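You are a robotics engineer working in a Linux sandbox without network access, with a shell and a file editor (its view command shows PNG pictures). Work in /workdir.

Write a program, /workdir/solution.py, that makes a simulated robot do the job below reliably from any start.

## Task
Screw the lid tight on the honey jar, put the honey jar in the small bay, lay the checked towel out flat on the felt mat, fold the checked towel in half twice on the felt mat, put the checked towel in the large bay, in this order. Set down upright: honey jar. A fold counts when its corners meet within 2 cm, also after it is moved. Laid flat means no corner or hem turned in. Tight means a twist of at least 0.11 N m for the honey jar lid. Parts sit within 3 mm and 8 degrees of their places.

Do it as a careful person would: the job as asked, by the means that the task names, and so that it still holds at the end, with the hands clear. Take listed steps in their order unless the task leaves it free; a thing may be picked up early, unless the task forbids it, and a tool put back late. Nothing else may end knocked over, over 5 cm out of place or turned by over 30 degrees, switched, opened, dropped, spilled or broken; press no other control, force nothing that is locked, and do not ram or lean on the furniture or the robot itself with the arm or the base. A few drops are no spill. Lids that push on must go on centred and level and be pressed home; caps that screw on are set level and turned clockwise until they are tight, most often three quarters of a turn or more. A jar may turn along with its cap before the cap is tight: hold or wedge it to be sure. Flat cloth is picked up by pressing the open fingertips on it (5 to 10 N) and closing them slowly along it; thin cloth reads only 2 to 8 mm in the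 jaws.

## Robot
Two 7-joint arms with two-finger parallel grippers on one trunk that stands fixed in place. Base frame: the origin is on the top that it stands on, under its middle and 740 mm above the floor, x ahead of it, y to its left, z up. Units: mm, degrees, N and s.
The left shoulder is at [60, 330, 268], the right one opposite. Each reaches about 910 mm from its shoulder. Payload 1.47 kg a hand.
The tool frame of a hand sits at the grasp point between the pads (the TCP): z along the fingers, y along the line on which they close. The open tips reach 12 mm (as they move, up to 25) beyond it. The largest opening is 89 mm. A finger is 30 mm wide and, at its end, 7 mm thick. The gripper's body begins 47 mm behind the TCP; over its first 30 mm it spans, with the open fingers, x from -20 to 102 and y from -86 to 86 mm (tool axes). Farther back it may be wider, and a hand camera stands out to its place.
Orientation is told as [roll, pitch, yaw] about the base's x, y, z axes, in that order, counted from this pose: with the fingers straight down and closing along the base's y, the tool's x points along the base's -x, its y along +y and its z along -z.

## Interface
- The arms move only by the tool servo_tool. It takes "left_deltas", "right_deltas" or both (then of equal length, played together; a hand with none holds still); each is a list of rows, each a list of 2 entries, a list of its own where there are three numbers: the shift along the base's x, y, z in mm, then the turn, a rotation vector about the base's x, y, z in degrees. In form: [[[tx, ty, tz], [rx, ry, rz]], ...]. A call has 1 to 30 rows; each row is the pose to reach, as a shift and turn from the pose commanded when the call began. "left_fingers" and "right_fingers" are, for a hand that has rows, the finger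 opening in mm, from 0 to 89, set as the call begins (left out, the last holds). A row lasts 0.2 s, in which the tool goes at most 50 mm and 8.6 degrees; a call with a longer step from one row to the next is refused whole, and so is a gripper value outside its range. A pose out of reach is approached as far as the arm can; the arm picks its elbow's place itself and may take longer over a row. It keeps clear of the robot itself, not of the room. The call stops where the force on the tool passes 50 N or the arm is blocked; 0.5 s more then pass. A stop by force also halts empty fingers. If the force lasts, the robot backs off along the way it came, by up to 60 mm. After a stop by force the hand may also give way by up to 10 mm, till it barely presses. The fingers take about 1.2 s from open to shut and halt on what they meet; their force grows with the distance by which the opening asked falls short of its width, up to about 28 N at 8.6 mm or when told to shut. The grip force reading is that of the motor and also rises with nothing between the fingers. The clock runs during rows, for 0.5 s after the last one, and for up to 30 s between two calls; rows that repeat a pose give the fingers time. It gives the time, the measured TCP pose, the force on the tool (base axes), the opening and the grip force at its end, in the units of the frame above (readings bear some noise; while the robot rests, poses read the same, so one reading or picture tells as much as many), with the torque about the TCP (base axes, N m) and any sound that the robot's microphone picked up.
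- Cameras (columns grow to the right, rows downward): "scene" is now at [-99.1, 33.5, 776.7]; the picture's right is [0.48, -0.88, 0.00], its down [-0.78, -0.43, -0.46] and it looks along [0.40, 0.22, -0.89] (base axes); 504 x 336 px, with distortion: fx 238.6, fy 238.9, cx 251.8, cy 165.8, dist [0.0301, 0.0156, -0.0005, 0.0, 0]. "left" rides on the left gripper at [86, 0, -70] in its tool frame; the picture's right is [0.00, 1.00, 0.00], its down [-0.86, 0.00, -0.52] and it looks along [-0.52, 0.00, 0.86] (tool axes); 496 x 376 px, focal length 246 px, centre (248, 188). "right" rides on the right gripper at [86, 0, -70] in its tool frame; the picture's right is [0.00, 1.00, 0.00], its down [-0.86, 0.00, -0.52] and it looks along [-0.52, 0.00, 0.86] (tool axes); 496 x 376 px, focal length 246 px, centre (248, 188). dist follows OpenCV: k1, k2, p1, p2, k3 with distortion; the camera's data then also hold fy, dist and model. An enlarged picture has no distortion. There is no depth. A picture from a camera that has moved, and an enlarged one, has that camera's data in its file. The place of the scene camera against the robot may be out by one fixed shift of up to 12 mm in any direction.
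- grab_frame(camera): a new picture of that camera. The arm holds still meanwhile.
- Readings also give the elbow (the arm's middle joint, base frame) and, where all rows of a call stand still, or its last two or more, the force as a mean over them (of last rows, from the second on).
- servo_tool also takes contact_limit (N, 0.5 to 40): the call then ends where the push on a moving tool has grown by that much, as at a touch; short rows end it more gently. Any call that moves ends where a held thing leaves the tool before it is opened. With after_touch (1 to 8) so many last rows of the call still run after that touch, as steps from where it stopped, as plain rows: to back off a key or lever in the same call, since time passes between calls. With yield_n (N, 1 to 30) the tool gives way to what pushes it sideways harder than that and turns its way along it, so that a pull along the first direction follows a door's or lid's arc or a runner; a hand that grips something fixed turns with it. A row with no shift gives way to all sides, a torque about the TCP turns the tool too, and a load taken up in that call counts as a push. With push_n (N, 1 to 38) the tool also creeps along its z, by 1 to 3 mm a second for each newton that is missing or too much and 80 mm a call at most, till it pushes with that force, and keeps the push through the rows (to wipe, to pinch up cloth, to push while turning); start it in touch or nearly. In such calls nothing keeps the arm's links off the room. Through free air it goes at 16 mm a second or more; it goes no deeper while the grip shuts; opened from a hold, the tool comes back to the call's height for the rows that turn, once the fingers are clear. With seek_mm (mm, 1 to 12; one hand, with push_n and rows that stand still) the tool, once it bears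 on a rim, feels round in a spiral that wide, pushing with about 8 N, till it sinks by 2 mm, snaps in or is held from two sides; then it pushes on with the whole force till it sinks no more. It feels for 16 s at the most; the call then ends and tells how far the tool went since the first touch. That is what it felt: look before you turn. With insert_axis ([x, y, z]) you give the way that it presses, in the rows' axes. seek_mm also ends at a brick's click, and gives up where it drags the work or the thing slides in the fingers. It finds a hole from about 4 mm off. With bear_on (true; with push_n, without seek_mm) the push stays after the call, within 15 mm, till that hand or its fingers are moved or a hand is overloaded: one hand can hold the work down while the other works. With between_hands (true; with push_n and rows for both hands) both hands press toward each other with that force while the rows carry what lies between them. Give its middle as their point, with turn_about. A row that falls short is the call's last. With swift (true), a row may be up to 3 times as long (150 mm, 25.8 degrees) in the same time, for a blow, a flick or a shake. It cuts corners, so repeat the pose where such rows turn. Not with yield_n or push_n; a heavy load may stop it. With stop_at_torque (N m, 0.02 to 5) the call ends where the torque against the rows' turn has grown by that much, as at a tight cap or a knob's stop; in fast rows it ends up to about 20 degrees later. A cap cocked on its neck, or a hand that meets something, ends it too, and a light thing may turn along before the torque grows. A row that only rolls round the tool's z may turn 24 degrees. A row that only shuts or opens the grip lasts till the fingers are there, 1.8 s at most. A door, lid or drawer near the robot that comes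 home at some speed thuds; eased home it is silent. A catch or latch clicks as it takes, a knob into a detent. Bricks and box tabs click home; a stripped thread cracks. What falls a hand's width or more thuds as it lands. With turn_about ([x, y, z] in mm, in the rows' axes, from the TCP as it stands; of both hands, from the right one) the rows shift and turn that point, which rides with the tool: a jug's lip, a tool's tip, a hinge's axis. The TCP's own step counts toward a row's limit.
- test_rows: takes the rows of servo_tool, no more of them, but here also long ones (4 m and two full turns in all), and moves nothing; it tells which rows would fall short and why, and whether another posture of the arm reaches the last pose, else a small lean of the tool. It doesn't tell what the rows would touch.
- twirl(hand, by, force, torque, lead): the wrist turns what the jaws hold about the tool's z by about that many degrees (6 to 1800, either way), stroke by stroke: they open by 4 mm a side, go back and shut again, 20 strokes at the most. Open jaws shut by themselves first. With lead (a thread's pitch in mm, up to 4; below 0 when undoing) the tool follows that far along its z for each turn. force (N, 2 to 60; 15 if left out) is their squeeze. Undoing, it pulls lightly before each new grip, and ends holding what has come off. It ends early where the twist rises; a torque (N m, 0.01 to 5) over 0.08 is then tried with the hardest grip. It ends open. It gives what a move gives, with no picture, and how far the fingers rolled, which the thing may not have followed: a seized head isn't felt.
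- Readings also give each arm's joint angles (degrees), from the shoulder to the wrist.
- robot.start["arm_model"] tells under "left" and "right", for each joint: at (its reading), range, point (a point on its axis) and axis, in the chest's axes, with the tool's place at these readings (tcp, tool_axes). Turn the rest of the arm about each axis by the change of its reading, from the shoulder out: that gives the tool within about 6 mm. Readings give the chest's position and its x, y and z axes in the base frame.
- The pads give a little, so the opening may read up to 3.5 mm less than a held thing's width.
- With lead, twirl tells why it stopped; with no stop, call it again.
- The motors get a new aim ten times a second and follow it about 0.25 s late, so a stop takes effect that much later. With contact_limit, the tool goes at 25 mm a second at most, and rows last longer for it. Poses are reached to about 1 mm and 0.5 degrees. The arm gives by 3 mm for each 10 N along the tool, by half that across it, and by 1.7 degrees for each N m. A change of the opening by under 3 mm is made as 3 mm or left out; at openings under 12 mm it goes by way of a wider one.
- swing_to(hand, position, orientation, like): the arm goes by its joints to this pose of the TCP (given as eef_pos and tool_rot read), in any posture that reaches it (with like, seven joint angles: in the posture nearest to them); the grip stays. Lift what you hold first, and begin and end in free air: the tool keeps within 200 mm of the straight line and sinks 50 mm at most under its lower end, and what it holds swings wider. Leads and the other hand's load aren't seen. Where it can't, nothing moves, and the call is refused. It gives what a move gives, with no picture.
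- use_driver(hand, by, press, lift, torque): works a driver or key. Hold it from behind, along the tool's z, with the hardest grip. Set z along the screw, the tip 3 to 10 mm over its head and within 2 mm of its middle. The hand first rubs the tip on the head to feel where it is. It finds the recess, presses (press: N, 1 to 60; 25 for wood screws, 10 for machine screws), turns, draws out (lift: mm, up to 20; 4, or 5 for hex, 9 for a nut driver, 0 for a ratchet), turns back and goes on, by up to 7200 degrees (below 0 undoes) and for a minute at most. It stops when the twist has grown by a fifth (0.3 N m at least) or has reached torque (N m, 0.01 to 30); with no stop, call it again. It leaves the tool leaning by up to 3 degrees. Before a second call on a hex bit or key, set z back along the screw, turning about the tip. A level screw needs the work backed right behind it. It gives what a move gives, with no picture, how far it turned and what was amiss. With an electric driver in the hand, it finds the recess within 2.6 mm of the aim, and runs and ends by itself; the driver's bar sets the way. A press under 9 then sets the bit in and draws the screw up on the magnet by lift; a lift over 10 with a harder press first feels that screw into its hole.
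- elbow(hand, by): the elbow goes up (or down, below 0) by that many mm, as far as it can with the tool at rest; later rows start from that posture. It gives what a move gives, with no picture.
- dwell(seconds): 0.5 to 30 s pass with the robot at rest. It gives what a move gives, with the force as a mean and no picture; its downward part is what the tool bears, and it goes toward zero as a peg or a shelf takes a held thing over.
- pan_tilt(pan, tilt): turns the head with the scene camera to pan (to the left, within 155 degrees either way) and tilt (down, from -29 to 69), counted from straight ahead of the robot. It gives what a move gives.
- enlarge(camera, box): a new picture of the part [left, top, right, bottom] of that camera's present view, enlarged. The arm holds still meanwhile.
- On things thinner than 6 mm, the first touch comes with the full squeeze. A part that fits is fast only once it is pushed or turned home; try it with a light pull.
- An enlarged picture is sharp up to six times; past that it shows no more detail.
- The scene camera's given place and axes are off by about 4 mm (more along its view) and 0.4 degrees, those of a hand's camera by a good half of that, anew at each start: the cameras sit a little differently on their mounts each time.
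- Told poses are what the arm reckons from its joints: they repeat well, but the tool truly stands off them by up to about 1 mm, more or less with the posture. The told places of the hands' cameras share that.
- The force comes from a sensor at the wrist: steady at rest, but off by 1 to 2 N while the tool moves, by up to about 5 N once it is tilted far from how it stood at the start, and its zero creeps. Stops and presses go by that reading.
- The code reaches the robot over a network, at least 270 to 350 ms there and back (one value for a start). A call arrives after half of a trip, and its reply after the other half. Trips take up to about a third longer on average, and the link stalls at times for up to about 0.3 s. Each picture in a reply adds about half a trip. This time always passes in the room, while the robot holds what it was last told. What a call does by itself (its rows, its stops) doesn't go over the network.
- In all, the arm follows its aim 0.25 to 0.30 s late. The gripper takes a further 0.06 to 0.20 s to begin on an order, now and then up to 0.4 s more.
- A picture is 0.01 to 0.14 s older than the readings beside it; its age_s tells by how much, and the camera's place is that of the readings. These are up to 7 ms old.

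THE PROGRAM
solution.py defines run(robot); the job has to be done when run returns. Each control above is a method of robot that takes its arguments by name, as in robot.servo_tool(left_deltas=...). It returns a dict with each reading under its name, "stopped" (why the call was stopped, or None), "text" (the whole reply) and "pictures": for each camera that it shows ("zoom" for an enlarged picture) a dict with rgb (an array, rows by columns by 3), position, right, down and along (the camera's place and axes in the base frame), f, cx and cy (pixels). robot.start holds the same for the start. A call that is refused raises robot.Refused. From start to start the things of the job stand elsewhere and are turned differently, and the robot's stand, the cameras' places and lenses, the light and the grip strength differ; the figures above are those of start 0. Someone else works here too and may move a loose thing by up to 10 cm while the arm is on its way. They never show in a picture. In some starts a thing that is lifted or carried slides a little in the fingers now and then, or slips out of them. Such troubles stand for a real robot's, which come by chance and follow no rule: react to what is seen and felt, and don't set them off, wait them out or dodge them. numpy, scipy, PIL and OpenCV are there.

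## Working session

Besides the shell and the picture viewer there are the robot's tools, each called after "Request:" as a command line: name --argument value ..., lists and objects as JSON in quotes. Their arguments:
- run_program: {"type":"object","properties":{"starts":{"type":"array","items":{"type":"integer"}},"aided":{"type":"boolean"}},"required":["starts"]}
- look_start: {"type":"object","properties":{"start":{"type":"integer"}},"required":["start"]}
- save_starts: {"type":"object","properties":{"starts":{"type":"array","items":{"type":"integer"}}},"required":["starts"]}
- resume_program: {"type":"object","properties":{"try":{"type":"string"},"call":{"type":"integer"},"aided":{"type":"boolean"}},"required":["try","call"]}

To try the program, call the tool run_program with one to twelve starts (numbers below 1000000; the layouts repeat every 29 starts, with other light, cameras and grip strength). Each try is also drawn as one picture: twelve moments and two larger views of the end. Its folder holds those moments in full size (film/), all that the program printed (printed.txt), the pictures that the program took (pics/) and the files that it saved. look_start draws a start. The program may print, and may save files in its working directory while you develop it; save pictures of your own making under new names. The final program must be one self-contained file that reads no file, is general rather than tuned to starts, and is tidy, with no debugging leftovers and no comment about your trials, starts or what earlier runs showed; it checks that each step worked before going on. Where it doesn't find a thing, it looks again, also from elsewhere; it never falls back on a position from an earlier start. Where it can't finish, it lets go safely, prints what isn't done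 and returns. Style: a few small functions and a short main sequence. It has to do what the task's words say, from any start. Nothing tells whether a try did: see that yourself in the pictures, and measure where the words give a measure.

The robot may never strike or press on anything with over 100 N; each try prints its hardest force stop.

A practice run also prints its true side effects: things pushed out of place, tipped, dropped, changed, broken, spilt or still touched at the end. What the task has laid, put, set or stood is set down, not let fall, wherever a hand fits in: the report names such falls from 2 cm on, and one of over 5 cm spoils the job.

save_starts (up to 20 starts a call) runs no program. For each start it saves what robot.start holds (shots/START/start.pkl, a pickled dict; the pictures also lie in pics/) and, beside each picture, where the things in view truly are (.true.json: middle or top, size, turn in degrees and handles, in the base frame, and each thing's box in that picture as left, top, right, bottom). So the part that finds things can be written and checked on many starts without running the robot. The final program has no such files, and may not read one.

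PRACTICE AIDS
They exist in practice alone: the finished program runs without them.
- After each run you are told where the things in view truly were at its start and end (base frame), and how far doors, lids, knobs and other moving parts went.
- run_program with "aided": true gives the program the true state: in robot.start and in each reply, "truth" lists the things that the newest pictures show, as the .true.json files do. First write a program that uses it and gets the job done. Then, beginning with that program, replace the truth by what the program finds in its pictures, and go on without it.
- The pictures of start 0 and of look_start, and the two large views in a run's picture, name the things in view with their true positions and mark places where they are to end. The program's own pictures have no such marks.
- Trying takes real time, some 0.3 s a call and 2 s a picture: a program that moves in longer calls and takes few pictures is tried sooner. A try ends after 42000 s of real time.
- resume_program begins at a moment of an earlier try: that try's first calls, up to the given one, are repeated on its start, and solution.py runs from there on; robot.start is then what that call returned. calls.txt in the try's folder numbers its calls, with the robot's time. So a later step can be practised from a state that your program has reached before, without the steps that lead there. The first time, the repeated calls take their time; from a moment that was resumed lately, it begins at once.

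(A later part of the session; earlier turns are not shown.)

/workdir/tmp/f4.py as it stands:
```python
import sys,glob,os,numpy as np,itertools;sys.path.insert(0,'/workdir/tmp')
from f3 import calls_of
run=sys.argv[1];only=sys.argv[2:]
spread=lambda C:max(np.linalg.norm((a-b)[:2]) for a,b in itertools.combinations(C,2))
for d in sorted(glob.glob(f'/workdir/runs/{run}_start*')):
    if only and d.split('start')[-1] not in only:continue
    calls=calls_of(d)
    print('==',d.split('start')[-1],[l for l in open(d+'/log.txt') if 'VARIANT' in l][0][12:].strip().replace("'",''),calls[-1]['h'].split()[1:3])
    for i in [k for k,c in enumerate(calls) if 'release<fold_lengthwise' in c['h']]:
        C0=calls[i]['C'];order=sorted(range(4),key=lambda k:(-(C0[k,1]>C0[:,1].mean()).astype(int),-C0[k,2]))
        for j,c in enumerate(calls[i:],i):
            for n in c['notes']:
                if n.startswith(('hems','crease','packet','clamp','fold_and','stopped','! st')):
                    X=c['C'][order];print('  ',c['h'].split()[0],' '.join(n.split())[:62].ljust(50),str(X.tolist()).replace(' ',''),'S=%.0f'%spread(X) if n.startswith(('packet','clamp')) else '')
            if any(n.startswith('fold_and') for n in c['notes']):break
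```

```bash
cd /workdir && N=22 python3 tmp/f3.py 075 | grep -E '^==|release|carry_fol|slip_off' | cut -c1-150 | head -120; python3 tmp/f4.py 075 | cut -c1-200; python3 tmp/f4.py 071 | cut -c1-200
```

```text
== 58 {}
#207 release<f [[544,243,-8],[538,242,-16],[547,-211,-4],[542,-215,-12]] 16 {l:(23.8,[401,229,32]),r:(23.8,[401,-200,32])}
#224 carry_fol [[547,18,41],[526,7,20],[564,-33,60],[551,5,53]] 252 {l:(2.3,[385,22,260]),r:(2.3,[542,0,244])}
#225 carry_fol [[485,-56,38],[461,-68,16],[499,-122,58],[492,-85,49]] 249 {l:(2.3,[317,-63,255]),r:(2.3,[475,-86,241])}
#226 carry_fol [[478,29,4],[456,3,6],[502,25,6],[492,14,3]] 46 {l:(2.3,[317,215,42]),r:(2.3,[475,212,30])}
#228 slip_off< [[479,29,4],[457,4,6],[502,27,6],[492,16,4]] 41 {r:(13.7,[474,213,32])}
== 59 {'bias': -11}
#164 release<f [[544,242,-7],[534,244,-14],[540,-212,-12],[539,-211,-14]] 19 {l:(23.7,[401,233,33]),r:(24.0,[401,-204,33])}
#181 carry_fol [[541,24,43],[526,6,20],[549,-11,59],[556,-2,60]] 253 {l:(1.9,[383,26,259]),r:(2.9,[543,-1,244])}
#182 carry_fol [[477,-133,39],[460,-144,16],[485,-160,58],[494,-153,59]] 249 {l:(1.9,[315,-136,255]),r:(2.9,[474,-162,240])}
#183 carry_fol [[475,-49,12],[452,-67,17],[487,-51,2],[486,-50,1]] 42 {l:(1.9,[314,139,42]),r:(2.6,[474,135,28])}
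#185 slip_off< [[475,-49,12],[451,-67,17],[487,-51,2],[485,-51,1]] 38 {r:(13.4,[475,134,28])}
== 60 {'hook': 30}
#232 release<f [[545,237,10],[546,244,-2],[543,-212,-12],[542,-211,-12]] 17 {l:(24.1,[401,232,33]),r:(23.8,[401,-201,33])}
#249 carry_fol [[548,53,46],[540,31,25],[573,-37,63],[570,-33,62]] 251 {l:(4.0,[384,21,259]),r:(2.5,[543,0,244])}
#250 carry_fol [[480,-132,43],[474,-162,21],[508,-219,59],[505,-216,59]] 247 {l:(4.0,[316,-171,254]),r:(2.5,[474,-194,240])}
#251 carry_fol [[481,-82,3],[477,-94,5],[492,-86,1],[477,-81,7]] 46 {l:(4.0,[315,108,42]),r:(2.5,[474,103,28])}
== 62 {'bias': -11, 'hook': 30}
#257 release<f [[594,243,-9],[594,244,-12],[593,-212,-12],[592,-210,-14]] 18 {l:(24.1,[452,232,33]),r:(23.5,[452,-202,32])}
== 63 {}
#176 release<f [[593,240,-10],[592,241,-12],[594,-211,0],[595,-215,-4]] 17 {l:(23.6,[452,233,33]),r:(23.6,[452,-202,33])}
#193 carry_fol [[597,29,43],[599,27,36],[606,-20,60],[601,-16,47]] 251 {l:(2.4,[435,22,259]),r:(2.4,[593,0,244])}
#194 carry_fol [[482,-73,39],[480,-85,32],[492,-135,56],[484,-130,43]] 246 {l:(2.4,[317,-90,256]),r:(2.4,[475,-113,240])}
#195 carry_fol [[482,-3,4],[481,-6,5],[487,-9,11],[487,-18,7]] 47 {l:(2.4,[317,190,41]),r:(2.4,[475,184,29])}
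#197 slip_off< [[482,-3,4],[481,-6,5],[487,-8,11],[487,-17,7]] 40 {r:(13.6,[475,184,29])}
== 65 {'bias': -11, 'drop': 24}
#164 release<f [[543,242,-11],[541,242,-14],[546,-209,1],[541,-214,-12]] 19 {l:(24.1,[401,231,33]),r:(23.7,[401,-200,33])}
#181 carry_fol [[553,28,33],[553,25,30],[567,-20,64],[561,-7,49]] 249 {l:(2.2,[382,27,258]),r:(3.0,[543,0,244])}
#182 carry_fol [[483,-137,30],[484,-141,28],[500,-181,60],[495,-168,45]] 246 {l:(2.2,[315,-135,254]),r:(3.0,[474,-161,240])}
#183 carry_fol [[474,-63,4],[472,-66,5],[493,-50,10],[487,-63,3]] 42 {l:(2.2,[315,140,42]),r:(3.0,[475,135,28])}
#185 slip_off< [[474,-63,4],[472,-66,5],[493,-50,10],[486,-64,2]] 38 {r:(13.7,[475,135,28])}
== 67 {'hook': 30}
#190 release<f [[597,246,2],[596,242,-2],[594,-206,-8],[589,-213,-11]] 16 {l:(24.1,[450,230,33]),r:(23.5,[450,-200,34])}
#207 carry_fol [[587,54,41],[591,35,37],[604,-35,69],[610,-30,59]] 252 {l:(2.9,[435,22,259]),r:(2.9,[592,-1,244])}
#208 carry_fol [[472,-85,37],[475,-101,34],[496,-164,67],[499,-158,56]] 248 {l:(2.9,[318,-117,255]),r:(2.9,[474,-139,240])}
#209 carry_fol [[465,-31,4],[465,-33,6],[483,-30,6],[483,-35,4]] 49 {l:(2.9,[318,161,42]),r:(2.3,[474,157,29])}
== 78 {'bias': -11, 'hook': 30}
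#193 release<f [[592,238,-7],[594,243,-8],[591,-213,-7],[594,-211,-8]] 18 {l:(23.9,[450,233,33]),r:(23.7,[450,-202,33])}
#210 carry_fol [[574,50,31],[579,51,30],[609,-27,61],[606,-27,71]] 251 {l:(2.9,[432,26,260]),r:(2.3,[592,0,244])}
#211 carry_fol [[458,-150,26],[462,-150,25],[496,-208,57],[493,-212,67]] 246 {l:(2.9,[315,-166,254]),r:(2.3,[475,-192,239])}
#212 carry_fol [[461,-97,7],[466,-97,6],[498,-80,4],[505,-69,4]] 55 {l:(2.9,[315,111,42]),r:(2.3,[475,105,29])}
== 80 {'drop': 24}
#172 release<f [[597,246,-6],[595,242,-7],[595,-210,-2],[591,-214,-10]] 17 {l:(23.9,[450,234,33]),r:(23.9,[450,-202,33])}
#189 carry_fol [[598,47,40],[597,35,38],[605,-33,60],[611,-31,58]] 251 {l:(2.7,[436,22,260]),r:(2.3,[591,0,243])}
#190 carry_fol [[486,-47,38],[483,-54,36],[491,-118,58],[498,-114,56]] 248 {l:(2.7,[320,-62,255]),r:(2.3,[475,-86,241])}
#191 carry_fol [[481,42,4],[476,23,4],[499,24,7],[502,24,4]] 47 {l:(2.7,[318,214,42]),r:(2.3,[474,211,29])}
#193 slip_off< [[481,43,4],[476,24,4],[498,26,7],[501,26,4]] 40 {r:(13.7,[476,212,30])}
== 81 {'bias': -11}
#201 release<f [[543,241,-8],[545,245,-8],[546,-208,-4],[536,-211,-13]] 16 {l:(24.1,[401,232,33]),r:(24.1,[400,-200,32])}
#218 carry_fol [[523,11,23],[549,31,43],[555,-35,67],[558,-19,61]] 253 {l:(2.8,[385,26,260]),r:(2.5,[541,0,244])}
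#219 carry_fol [[459,-52,18],[483,-48,38],[493,-116,64],[494,-92,58]] 249 {l:(2.8,[316,-60,254]),r:(2.5,[473,-85,240])}
#220 carry_fol [[449,4,4],[476,30,4],[483,27,12],[483,26,5]] 44 {l:(3.1,[316,217,42]),r:(2.5,[472,211,28])}
== 82 {'hook': 30, 'last': -40}
#190 release<f [[546,243,-4],[537,238,-15],[543,-211,-11],[535,-214,-13]] 16 {l:(24.2,[400,228,32]),r:(23.8,[400,-199,32])}
#207 carry_fol [[556,20,45],[529,4,24],[564,-20,63],[560,-21,51]] 254 {l:(4.7,[382,22,260]),r:(2.3,[542,0,245])}
#208 carry_fol [[489,-121,38],[462,-125,16],[496,-149,57],[495,-149,45]] 248 {l:(4.7,[315,-117,254]),r:(2.3,[475,-140,239])}
#209 carry_fol [[484,-37,4],[462,-50,13],[508,-18,1],[501,-32,1]] 50 {l:(4.7,[315,162,42]),r:(2.3,[476,159,33])}
== 83 {'bias': -3, 'hook': 30, 'last': -40}
#209 release<f [[546,242,-2],[540,244,-13],[547,-212,-3],[542,-213,-11]] 17 {l:(24.0,[400,232,33]),r:(23.6,[400,-202,33])}
#226 carry_fol [[540,34,53],[534,20,38],[565,-49,60],[562,-21,51]] 254 {l:(2.9,[385,18,260]),r:(2.4,[541,0,245])}
#227 carry_fol [[483,-136,48],[476,-158,33],[502,-227,54],[499,-200,46]] 249 {l:(2.9,[318,-171,254]),r:(2.4,[475,-190,240])}
#228 carry_fol [[473,-80,4],[459,-85,6],[503,-76,1],[496,-86,1]] 54 {l:(2.9,[318,112,43]),r:(2.4,[475,110,31])}
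== 58 {} ['t=531.2', 'r=2521']
   #213 hems 2.7                                           [[545,241,-10],[539,240,-17],[551,-206,-3],[547,-209,-11]] 
   #217 crease [401. 14.9] 391.9995709911843               [[545,241,-10],[539,240,-17],[551,-206,-4],[547,-209,-11]] 
   #242 packet on the mat [392.6 116.5] [193.9 247.3] 0.87771316435537 [[479,29,4],[457,4,6],[502,27,6],[492,15,4]] S=51
== 59 {bias: -11} ['t=514.3', 'r=2540']
   #170 hems 2.9                                           [[544,241,-7],[534,243,-15],[545,-208,-12],[544,-207,-13]] 
   #174 crease [400.7 14.9] 388.71501411267275             [[544,241,-7],[534,243,-15],[545,-208,-12],[544,-207,-13]] 
   #199 packet on the mat [391.6 43.9] [186.5 245.4] 0.868467031867112 [[475,-50,12],[451,-67,16],[488,-52,2],[486,-51,1]] S=40
   #223 clamp 3.8                                          [[471,-43,17],[448,-60,12],[485,-43,8],[483,-44,7]] S=41
   #224 fold_and_stow: swing_to was refused: it found no way there; no [[451,49,112],[434,21,100],[417,-9,92],[453,48,118]] 
== 60 {hook: 30} ['t=512.1', 'r=2521']
   #238 hems 2.9                                           [[547,235,8],[547,242,-4],[549,-208,-9],[547,-207,-10]] 
   #242 crease [400.9 15.2] 389.9201666099157              [[547,235,8],[548,242,-4],[549,-208,-9],[547,-207,-10]] 
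== 62 {bias: -11, hook: 30} ['t=543.0', 'r=2529']
   #263 hems 2.8                                           [[597,240,-11],[596,241,-14],[598,-207,-13],[597,-205,-14]] 
   #267 crease [452.1 14.9] 441.12160254341416             [[597,240,-12],[596,241,-15],[598,-207,-13],[597,-205,-14]] 
== 63 {} ['t=491.0', 'r=2527']
   #182 hems 2.8                                           [[593,238,-12],[592,239,-14],[597,-209,0],[598,-212,-3]] 
   #186 crease [451.5 15.3] 438.5150362542013              [[593,238,-12],[592,239,-14],[597,-209,0],[598,-212,-3]] 
   #211 packet on the mat [394.1 90.5] [179.5 241.7] 0.933364508355573 [[482,-3,4],[481,-6,5],[487,-9,10],[487,-18,7]] S=16
   #235 clamp 8.8                                          [[481,4,4],[479,2,5],[478,6,11],[479,-7,8]] S=13
== 65 {bias: -11, drop: 24} ['t=511.7', 'r=2521']
   #170 hems 3.0                                           [[543,241,-12],[541,240,-15],[550,-203,-1],[546,-208,-13]] 
   #174 crease [400.9 15.7] 388.85640551820927             [[543,241,-12],[541,240,-15],[550,-203,-1],[546,-208,-13]] 
   #199 packet on the mat [394.9 39.1] [186.2 239.5] 0.902813946436959 [[474,-63,4],[472,-66,5],[493,-50,10],[486,-64,2]] S=26
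   #223 clamp 4.4                                          [[468,-52,4],[465,-55,6],[457,-38,15],[455,-51,8]] S=19
   #240 packet in the large bay [222.3 528.4] [248.3 176.4] 0.87001046 [[143,630,7],[117,617,7],[192,590,7],[159,600,7]] S=80
   #240 fold_and_stow: the towel is not folded evenly in the large bay [[143,630,7],[117,617,7],[192,590,7],[159,600,7]] 
== 67 {hook: 30} ['t=509.8', 'r=2530']
   #196 hems 2.9                                           [[598,244,0],[597,240,-3],[597,-203,-6],[593,-210,-10]] 
   #200 crease [450.2 15.2] 438.1713933263636              [[598,244,0],[597,240,-3],[598,-203,-6],[593,-210,-10]] 
   #228 packet on the mat [376.7 96. ] [182.4 236.7] 0.915320831349238 [[443,-15,4],[443,-17,6],[460,-16,7],[460,-21,4]] S=18
== 78 {bias: -11, hook: 30} ['t=508.0', 'r=2523']
   #199 hems 2.9                                           [[592,237,-8],[594,243,-8],[593,-210,-6],[596,-208,-7]] 
   #203 crease [449.8 15.3] 435.8357687211363              [[592,237,-8],[594,243,-8],[593,-210,-6],[596,-208,-7]] 
   #231 packet on the mat [387.7 35.6] [205.5 238.5] 0.865583252995455 [[449,-78,7],[455,-79,6],[486,-61,4],[492,-51,4]] S=51
   #255 clamp 3.6                                          [[442,-62,7],[447,-68,6],[472,-44,4],[478,-36,4]] S=45
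== 80 {drop: 24} ['t=515.5', 'r=2525']
   #178 hems 2.7                                           [[597,245,-7],[595,241,-8],[598,-207,-1],[595,-211,-8]] 
   #182 crease [450.2 15.6] 438.1508180518062              [[597,245,-7],[595,241,-8],[598,-207,-1],[595,-211,-8]] 
   #207 packet on the mat [394. 118.8] [186.2 238.2] 0.903984588472956 [[481,43,4],[476,24,4],[499,26,7],[501,26,4]] S=26
   #231 clamp 8.4                                          [[480,46,4],[474,37,4],[486,49,10],[490,44,7]] S=17
   #248 packet in the large bay [281.7 675.1] [233.7 175.6] 0.87926536 [[190,771,9],[188,766,7],[182,702,7],[207,776,7]] S=78
   #248 fold_and_stow: the towel is not folded evenly in the large bay [[190,771,9],[188,766,7],[182,702,7],[207,776,7]] 
== 81 {bias: -11} ['t=476.3', 'r=2530']
   #207 hems 2.8                                           [[544,239,-8],[546,244,-9],[552,-202,-2],[544,-204,-13]] 
   #211 crease [400.5 15.5] 388.52762071747225             [[544,239,-8],[546,244,-9],[552,-202,-3],[544,-204,-13]] 
== 82 {hook: 30, last: -40} ['t=507.2', 'r=2526']
   #196 hems 2.3                                           [[547,242,-4],[537,236,-15],[548,-206,-10],[541,-210,-13]] 
   #200 crease [399.6 15.2] 391.64576372052784             [[547,241,-5],[537,236,-16],[548,-206,-10],[541,-210,-13]] 
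   #228 packet on the mat [396.6 87.1] [196.7 245.4] 0.884738489725771 [[472,-18,4],[450,-29,13],[497,0,1],[490,-13,1]] S=55
== 83 {bias: -3, hook: 30, last: -40} ['t=539.1', 'r=2533']
   #215 hems 2.9                                           [[546,242,-3],[540,243,-13],[548,-210,-2],[544,-210,-9]] 
   #219 crease [400.1 15.3] 389.06407801271246             [[546,242,-3],[540,243,-13],[548,-210,-2],[544,-210,-9]] 
   #247 packet on the mat [385.3 40.5] [192.4 238.7] 0.891005333448788 [[459,-65,4],[445,-68,6],[486,-60,3],[479,-69,3]] S=42
== 56 {slack: 45} ['t=978.8', 'r=3228']
   #409 hems 2.9                                           [[596,234,-23],[588,235,-28],[600,-204,-2],[592,-205,-18]] 
   #413 crease [451.1 15.2] 439.1430584157258              [[596,234,-23],[588,235,-28],[600,-204,-2],[592,-205,-18]] 
   #438 packet on the mat [399.7 95.8] [191. 244.3] 0.8737257894036738 [[501,33,4],[494,1,4],[486,-16,11],[485,-16,4]] S=52
   #462 clamp 3.5                                          [[501,34,4],[493,5,4],[478,-11,12],[478,-11,4]] S=51
   #474 packet in the large bay [302.6 587.5] [236.1 175.8] 0.93001178 [[208,678,14],[194,673,11],[196,667,7],[189,658,12]] S=28
== 58 {hang: 15, last: -45, bias: 5, slack: 45} ['t=519.0', 'r=2046']
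   #187 hems 2.7                                           [[542,241,-10],[538,242,-11],[550,-208,0],[543,-208,-11]] 
   #191 crease [400.4 15.3] 389.4148365490935              [[542,241,-10],[538,242,-11],[550,-208,0],[543,-208,-11]] 
   #216 packet on the mat [396.6 117.7] [176.7 233.9] 0.92795381398810 [[487,27,3],[475,17,6],[488,18,12],[488,17,4]] S=16
   #240 clamp 5.1                                          [[485,31,4],[474,24,8],[477,48,16],[478,34,8]] S=24
   #252 packet in the large bay [253. 628.6] [236.2 173.5] 0.827115227 [[143,718,9],[143,716,7],[185,708,7],[160,715,7]] S=43
== 59 {hang: 45, last: -22, bias: -3, low: 17, slack: 45} ['t=488.0', 'r=1852']
   #172 hems 2.9                                           [[545,244,-8],[537,244,-16],[535,-198,-28],[531,-198,-31]] 
   #176 crease [401.4 15.4] 390.4066715998057              [[545,244,-8],[537,244,-16],[535,-198,-28],[531,-198,-31]] 
   #201 packet on the mat [399.6 39.4] [168.3 239.3] 0.954618479295860 [[463,-46,5],[477,-57,4],[482,-63,8],[465,-61,4]] S=25
   #225 clamp 3.5                                          [[463,-40,6],[476,-53,4],[478,-53,15],[459,-54,6]] S=20
   #237 packet in the large bay [245.2 531.8] [236. 165.4] 0.950776558 [[147,619,16],[139,619,7],[149,619,7],[138,591,11]] S=30
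== 60 {lag: 2, slack: 45} ['t=603.3', 'r=2093']
   #237 hems 10.8                                          [[549,244,0],[547,238,-3],[548,-201,-15],[541,-205,-18]] 
   #241 crease [401. 15.2] 390.99417118037934              [[550,244,-1],[547,238,-4],[548,-201,-15],[541,-205,-18]] 
   #266 packet on the mat [391.5 38.3] [180.3 241.5] 0.95082641319927 [[482,-55,4],[475,-56,5],[475,-65,9],[469,-67,6]] S=18
   #290 clamp 3.6                                          [[481,-45,4],[474,-47,5],[463,-55,12],[460,-58,7]] S=25
   #302 packet in the large bay [244.2 525.5] [240.2 178.4] 0.90384994 [[143,623,15],[144,618,12],[149,609,7],[137,600,10]] S=24
== 61 {slack: 45} ['t=192.3', 'r=227']
== 62 {hang: 15, last: -45, bias: 5, slack: 45} ['t=549.6', 'r=2051']
   #197 hems 2.5                                           [[595,238,-8],[591,243,-13],[597,-209,-14],[590,-204,-16]] 
   #201 crease [451.7 15.2] 440.7375162207127              [[595,238,-9],[591,242,-13],[597,-209,-14],[590,-204,-17]] 
   #226 packet on the mat [394.2 93. ] [177.7 247.8] 0.922373893058298 [[486,17,4],[473,-10,4],[491,-10,5],[485,-10,4]] S=30
   #250 clamp 3.1                                          [[485,21,6],[471,-5,4],[479,4,9],[475,-1,5]] S=30
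   #262 packet in the large bay [304.3 567.2] [250.2 166.1] 0.85949372 [[207,646,9],[187,632,8],[217,647,8],[191,638,7]] S=34
== 63 {hang: 45, last: -22, bias: -3, low: 17, slack: 45} ['t=509.7', 'r=1940']
   #182 hems 2.8                                           [[594,239,-10],[593,241,-11],[597,-211,-2],[594,-211,-8]] 
   #186 crease [450.7 15.3] 436.6568329799849              [[594,239,-10],[593,241,-11],[597,-211,-2],[595,-211,-8]] 
   #211 packet on the mat [395.8 91.6] [192.7 248.5] 0.903964295676986 [[496,14,7],[485,-4,4],[476,-21,8],[478,-22,4]] S=40
   #235 clamp 3.6                                          [[493,24,7],[483,4,4],[468,-8,9],[469,-11,4]] S=42
   #247 packet in the large bay [300.6 573.3] [238.6 186.1] 0.88061035 [[206,676,7],[197,671,8],[193,646,7],[189,651,9]] S=33
== 65 {jut: 27, bias: -2, slack: 45} ['t=477.1', 'r=1809']
   #177 hems 3.0                                           [[546,236,-16],[541,237,-21],[552,-201,-16],[548,-205,-22]] 
   #181 crease [404.3 15.1] 390.33048590645274             [[546,236,-16],[540,237,-21],[552,-201,-16],[548,-205,-22]] 
   #206 packet on the mat [394.4 40.9] [179.7 237. ] 0.931521913180833 [[478,-51,4],[475,-55,5],[492,-61,12],[492,-63,1]] S=19
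   #230 clamp 4.1                                          [[468,-30,4],[464,-33,5],[477,-37,13],[479,-42,4]] S=17
   #242 packet in the large bay [251.8 527.9] [231.5 164.6] 0.92157877 [[153,613,11],[159,613,9],[168,611,7],[151,618,7]] S=18
== 67 {lag: 2, slack: 45} ['t=546.2', 'r=2095']
   #199 hems 2.9                                           [[599,243,-6],[596,240,-6],[598,-205,-6],[590,-208,-11]] 
   #203 crease [450.6 14.9] 437.5575085839736              [[599,243,-6],[596,240,-6],[598,-205,-6],[590,-208,-11]] 
   #228 packet on the mat [386.3 98.5] [180.9 241.3] 0.929647436620077 [[466,-2,4],[462,-3,5],[481,-4,7],[474,-11,4]] S=19
   #252 clamp 4.1                                          [[467,7,4],[462,5,5],[471,10,9],[465,4,6]] S=10
   #264 packet in the large bay [287.4 581.1] [233.3 164. ] 0.94749643 [[179,661,15],[180,658,13],[188,662,7],[179,655,9]] S=11
== 74 {slack: 45} ['t=675.1', 'r=2631']
   #262 hems 2.7                                           [[488,245,-4],[500,233,-23],[494,-204,-9],[495,-212,-8]] 
   #266 crease [349.8 15.6] 335.81910940987746             [[488,245,-4],[500,233,-23],[494,-204,-9],[495,-212,-8]] 
   #291 packet on the mat [348.6 50.7] [189.5 246. ] 0.907697942353582 [[435,-48,4],[451,-19,1],[435,-59,4],[438,-64,5]] S=47
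   #315 clamp 12.4                                         [[430,-40,4],[449,-12,1],[417,-51,4],[418,-51,6]] S=50
   #327 packet in the large bay [197.7 527.2] [249.1 188.9] 0.87261149 [[93,609,11],[114,624,7],[73,584,8],[93,597,7]] S=57
== 78 {slack: 45} ['t=623.4', 'r=2256']
   #242 hems 2.9                                           [[594,237,-14],[592,236,-15],[594,-207,-11],[591,-207,-14]] 
   #246 crease [449.1 15.4] 434.06198180877647             [[594,237,-14],[592,236,-15],[594,-207,-11],[591,-207,-14]] 
   #271 packet on the mat [390.6 38.6] [180.7 243.1] 0.944385008238410 [[487,-36,5],[478,-52,4],[483,-65,6],[474,-72,4]] S=38
   #295 clamp 11.7                                         [[483,-38,6],[474,-51,4],[464,-64,8],[457,-71,4]] S=42
   #307 packet in the large bay [277.3 536.8] [241.3 188.1] 0.88441347 [[181,621,9],[181,627,7],[168,598,7],[157,585,16]] S=48
== 80 {lag: 18, slack: 45} ['t=499.8', 'r=1872']
   #179 hems 2.7                                           [[597,242,-9],[595,239,-9],[597,-208,-1],[594,-211,-6]] 
   #183 crease [450.5 14.9] 437.5421937556151              [[597,242,-9],[595,239,-9],[597,-208,-1],[594,-211,-7]] 
   #208 packet on the mat [384.3 116.6] [182.1 236.7] 0.93013858755904 [[467,22,4],[458,20,5],[476,14,9],[477,11,5]] S=21
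   #232 clamp 4.6                                          [[466,28,4],[456,26,6],[465,21,11],[466,19,8]] S=12
   #244 packet in the large bay [289.2 678.6] [223.7 183.9] 0.85072156 [[183,749,9],[184,744,8],[219,757,7],[193,768,7]] S=37
```

```bash
cd /workdir && cat tmp/show.py; ls runs/069_start20/my | tail -22; ls runs/069_start38/my | tail -14; cat tmp/fake.py
```

```text
import sys,glob,json,cv2,numpy as np
# show.py out run scale cols starts -- who:cam[:nth] ...
out,run,scale,cols=sys.argv[1],sys.argv[2],float(sys.argv[3]),int(sys.argv[4]);k=sys.argv.index('--');starts=sys.argv[5:k];specs=sys.argv[k+1:]
tiles=[]
for s in starts:
    F=[(f,json.load(open(f)).get('who',[''])) for f in sorted(glob.glob(f'/workdir/runs/{run}_start{s}/my/*.json'))]
    for sp in specs:
        who,cam,*n=sp.split(':');n=int(n[0]) if n else -1
        m=[f for f,w in F if who in '<'.join(w) and cam in f.split('/')[-1]]
        try:f=m[n]
        except IndexError:tiles.append(np.zeros((int(376*scale),int(496*scale),3),np.uint8));continue
        im=cv2.resize(cv2.imread(f.replace('.json','.png')),(int(496*scale),int(376*scale)),interpolation=cv2.INTER_AREA)
        cv2.putText(im,s+' '+f.split('/')[-1][:-5],(3,14),0,.45,(0,255,255),1);tiles.append(im)
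while len(tiles)%cols:tiles.append(np.zeros_like(tiles[0]))
cv2.imwrite(out,np.vstack([np.hstack(tiles[i:i+cols]) for i in range(0,len(tiles),cols)]))
121_zoom.json
121_zoom.png
123_left.json
123_left.png
126_left.json
126_left.png
128_left.json
128_left.png
131_left.json
131_left.png
133_left.json
133_left.png
144_left.json
144_left.png
153_left.json
153_left.png
157_left.json
157_left.png
159_left.json
159_left.png
165_left.json
165_left.png
161_left.json
161_left.png
163_left.json
163_left.png
174_left.json
174_left.png
183_left.json
183_left.png
187_left.json
187_left.png
189_left.json
189_left.png
195_left.json
195_left.png
# dry run with a kinematic stand-in, to catch plain coding errors
import sys,os,pickle;sys.path.insert(0,'/workdir');os.chdir('/workdir/tmp')
import dev,numpy as np,vis,glob
from scipy.spatial.transform import Rotation as R
M=dev.load()
class B(M.Box):
    def __init__(s,c,size): s.centre=np.array(c,float);s.size=np.array(size,float);s.axes=np.eye(2)
class Fake:
    class Refused(Exception):pass
    def __init__(s):
        s.start=pickle.load(open('/workdir/shots/0/start.pkl','rb'));s.s={k:v for k,v in s.start.items() if k.startswith(('left','right'))};s.t=0;s.w=50;s.tq=0;s.n=0
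    def setp(s,h,p,r):
        s.s[h+'_eef_pos']=list(p);s.s[h+'_tool_rot']=list(r.as_euler('xyz',degrees=True))
    def out(s): s.n+=1;return {**s.s,'stopped':None,'text':'','time':s.t}
    def servo_tool(s,**k):
        for h in M.HANDS:
            rows=k.get(h+'_deltas')
            if not rows: continue
            assert len(rows)<=30
            P=np.array([[0,0,0]]+[r[0] for r in rows]);Q=R.from_rotvec([[0,0,0]]+[r[1] for r in rows],degrees=True)
            assert np.linalg.norm(np.diff(P,axis=0),axis=1).max()<=50
            d=np.degrees((Q[1:]*Q[:-1].inv()).magnitude()).max();assert d<=8.6 or 'push_n' in k,d
            s.setp(h,np.add(s.s[h+'_eef_pos'],rows[-1][0]),Q[-1]*R.from_euler('xyz',s.s[h+'_tool_rot'],degrees=True))
            j=list(s.s[h+'_joint angles']);j[6]+=M.SIDE[h]*sum((Q[i+1]*Q[i].inv()).as_rotvec(degrees=True)[2] for i in range(len(rows)));s.s[h+'_joint angles']=j
            if h+'_fingers' in k: s.s[h+'_gripper_width']=k[h+'_fingers'] or s.w
            if 'push_n' in k: s.s[h+'_force']=[0,0,-2.2]
            if 'stop_at_torque' in k: s.s[h+'_ft_torque']=[0,0,.2]
        s.t+=len(k.get('left_deltas') or k['right_deltas'])*.2+.9
        return s.out()
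    def swing_to(s,hand,position,orientation,like):
        s.setp(hand,position,R.from_euler('xyz',orientation,degrees=True));s.s[hand+'_joint angles']=like;s.t+=3.5;return s.out()
    def grab_frame(s,camera): return {'pictures':{camera:None}}
import warnings;warnings.simplefilter('ignore')
f=Fake();rig=M.Rig(f);MAT=np.array(eval(os.environ.get('MAT','265,110')));mat=B(MAT,(410,550));tray=B(MAT+[10,425],(400,244))
M.find_mat=lambda p:mat;M.find_tray=lambda p:tray
M.find_lid=lambda p,near,half,levels=(12,):np.array([200.,-200,levels[0]]) if half>200 else np.array([*near[:2],levels[0]],float)
M.cloth_ahead=lambda *a:3.
M.lid_match=lambda *a:(.8,None)
M.find_jar=lambda p,near,half,lid=None:np.array([230.,-300]) if half>200 else np.array(near[:2],float)
def rect(c,a,b): 
    k=np.array([[a,b],[a,-b],[-a,-b],[-a,b],[a,b]])/2+c;return np.vstack([np.linspace(k[i],k[i+1],200)[:-1] for i in range(4)])
S={'o':rect([310,70],300,450)}
M.find_towel=lambda p,tray,near,half:S['o']
M.Rig.picture=lambda s,h:None;M.Rig.overview=lambda s:None
M.upper_flap=lambda p,o:('right',np.array([480.,-90]))
def see_tip(rig,hand,tray,near,toward):
    M.look(rig,hand,near,220);return rect(near-np.where(toward>=0,1,-1)*[100,100],200,200)
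M.see_tip=see_tip
M.View=lambda *a:type('V',(),{'rgb':np.zeros((3,3,3))})
M.Rig.picture=lambda s,h:{'rgb':np.ones((3,3,3))}
Fake.dwell=lambda s,**k:s.out()
M.find_towel=lambda p,tray,near,half,z=0:S['o']
if __name__=='__main__':
    M.VARIANT.update(eval(os.environ.get('V','{}')))
    f.w=50;S['o']=rect(MAT+[45,-40],333,460)
    table=M.survey(rig);jar=M.close_jar(rig,table);M.stow_jar(rig,table,jar);print(f.t,f.n);f.w=4
    corners=M.spread(rig,table);print(f.t)
    M.find_brink=lambda p,near:near[0]
    M.VARIANT['slack']=99;M.find_in_bay=lambda *a:S['o']
    ch=M.clamp_hems
    def ch2(rig,t,y):S['o']=rect([t.brink+23-78,30],160,460);return ch(rig,t,y)
    M.clamp_hems=ch2
    so=M.slip_off
    def so2(*a,**k):S['o']=rect([MAT[0]+120,min(MAT[1]+35,220)-100],170,240);return so(*a,**k)
    M.slip_off=so2
    if 'v' in sys.argv:
        old=f.servo_tool;import kin;CH={h:kin.Chain(f.start,h) for h in M.HANDS};Q={};PT={}
        def st(**k):
            r=old(**k);rig.state.update(r);out=[]
            for h in M.HANDS:
                if h+'_deltas' in k:
                    p=rig.pose(h);a=M.bearing(h,p);q,e=CH[h].ik(p[:3],M.tool_axes(p),Q.get(h,np.array([-M.SIDE[h]*a,0,0,130,0,60,M.SIDE[h]*(p[5]-a-180)])),w3=.01);Q[h]=q;PT[h]=np.vstack([CH[h].fk(q)[2][[3,5,6]],p[:3]])
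                    out.append(f"{h[0]}{p.round().astype(int)}q{q.round().astype(int)}e{e:.0f}")
            line=lambda P:np.vstack([np.linspace(P[i],P[i+1],12) for i in range(3)])
            d=np.linalg.norm(line(PT['left'])[:24,None]-line(PT['right'])[None],axis=-1).min() if len(PT)==2 else 0
            print(round(f.t),[x.name for x in __import__('traceback').extract_stack() if x.name not in('go','move','call','st','grip')][-1],*out,'d%.0f'%d);return r
        f.servo_tool=st
    M.spread=lambda *a:corners;M.fold_and_stow(rig,table);print(f.t,f.n);M.let_go(rig)
```

```bash
cd /workdir && python3 tmp/show.py tmp/m.png 069 0.8 5 20 33 38 -- fold_across:zoom:0 fold_across:left:1 fold_across:left:2 fold_across:left:3 see_side:left:-1
```

```text
(no output)
```

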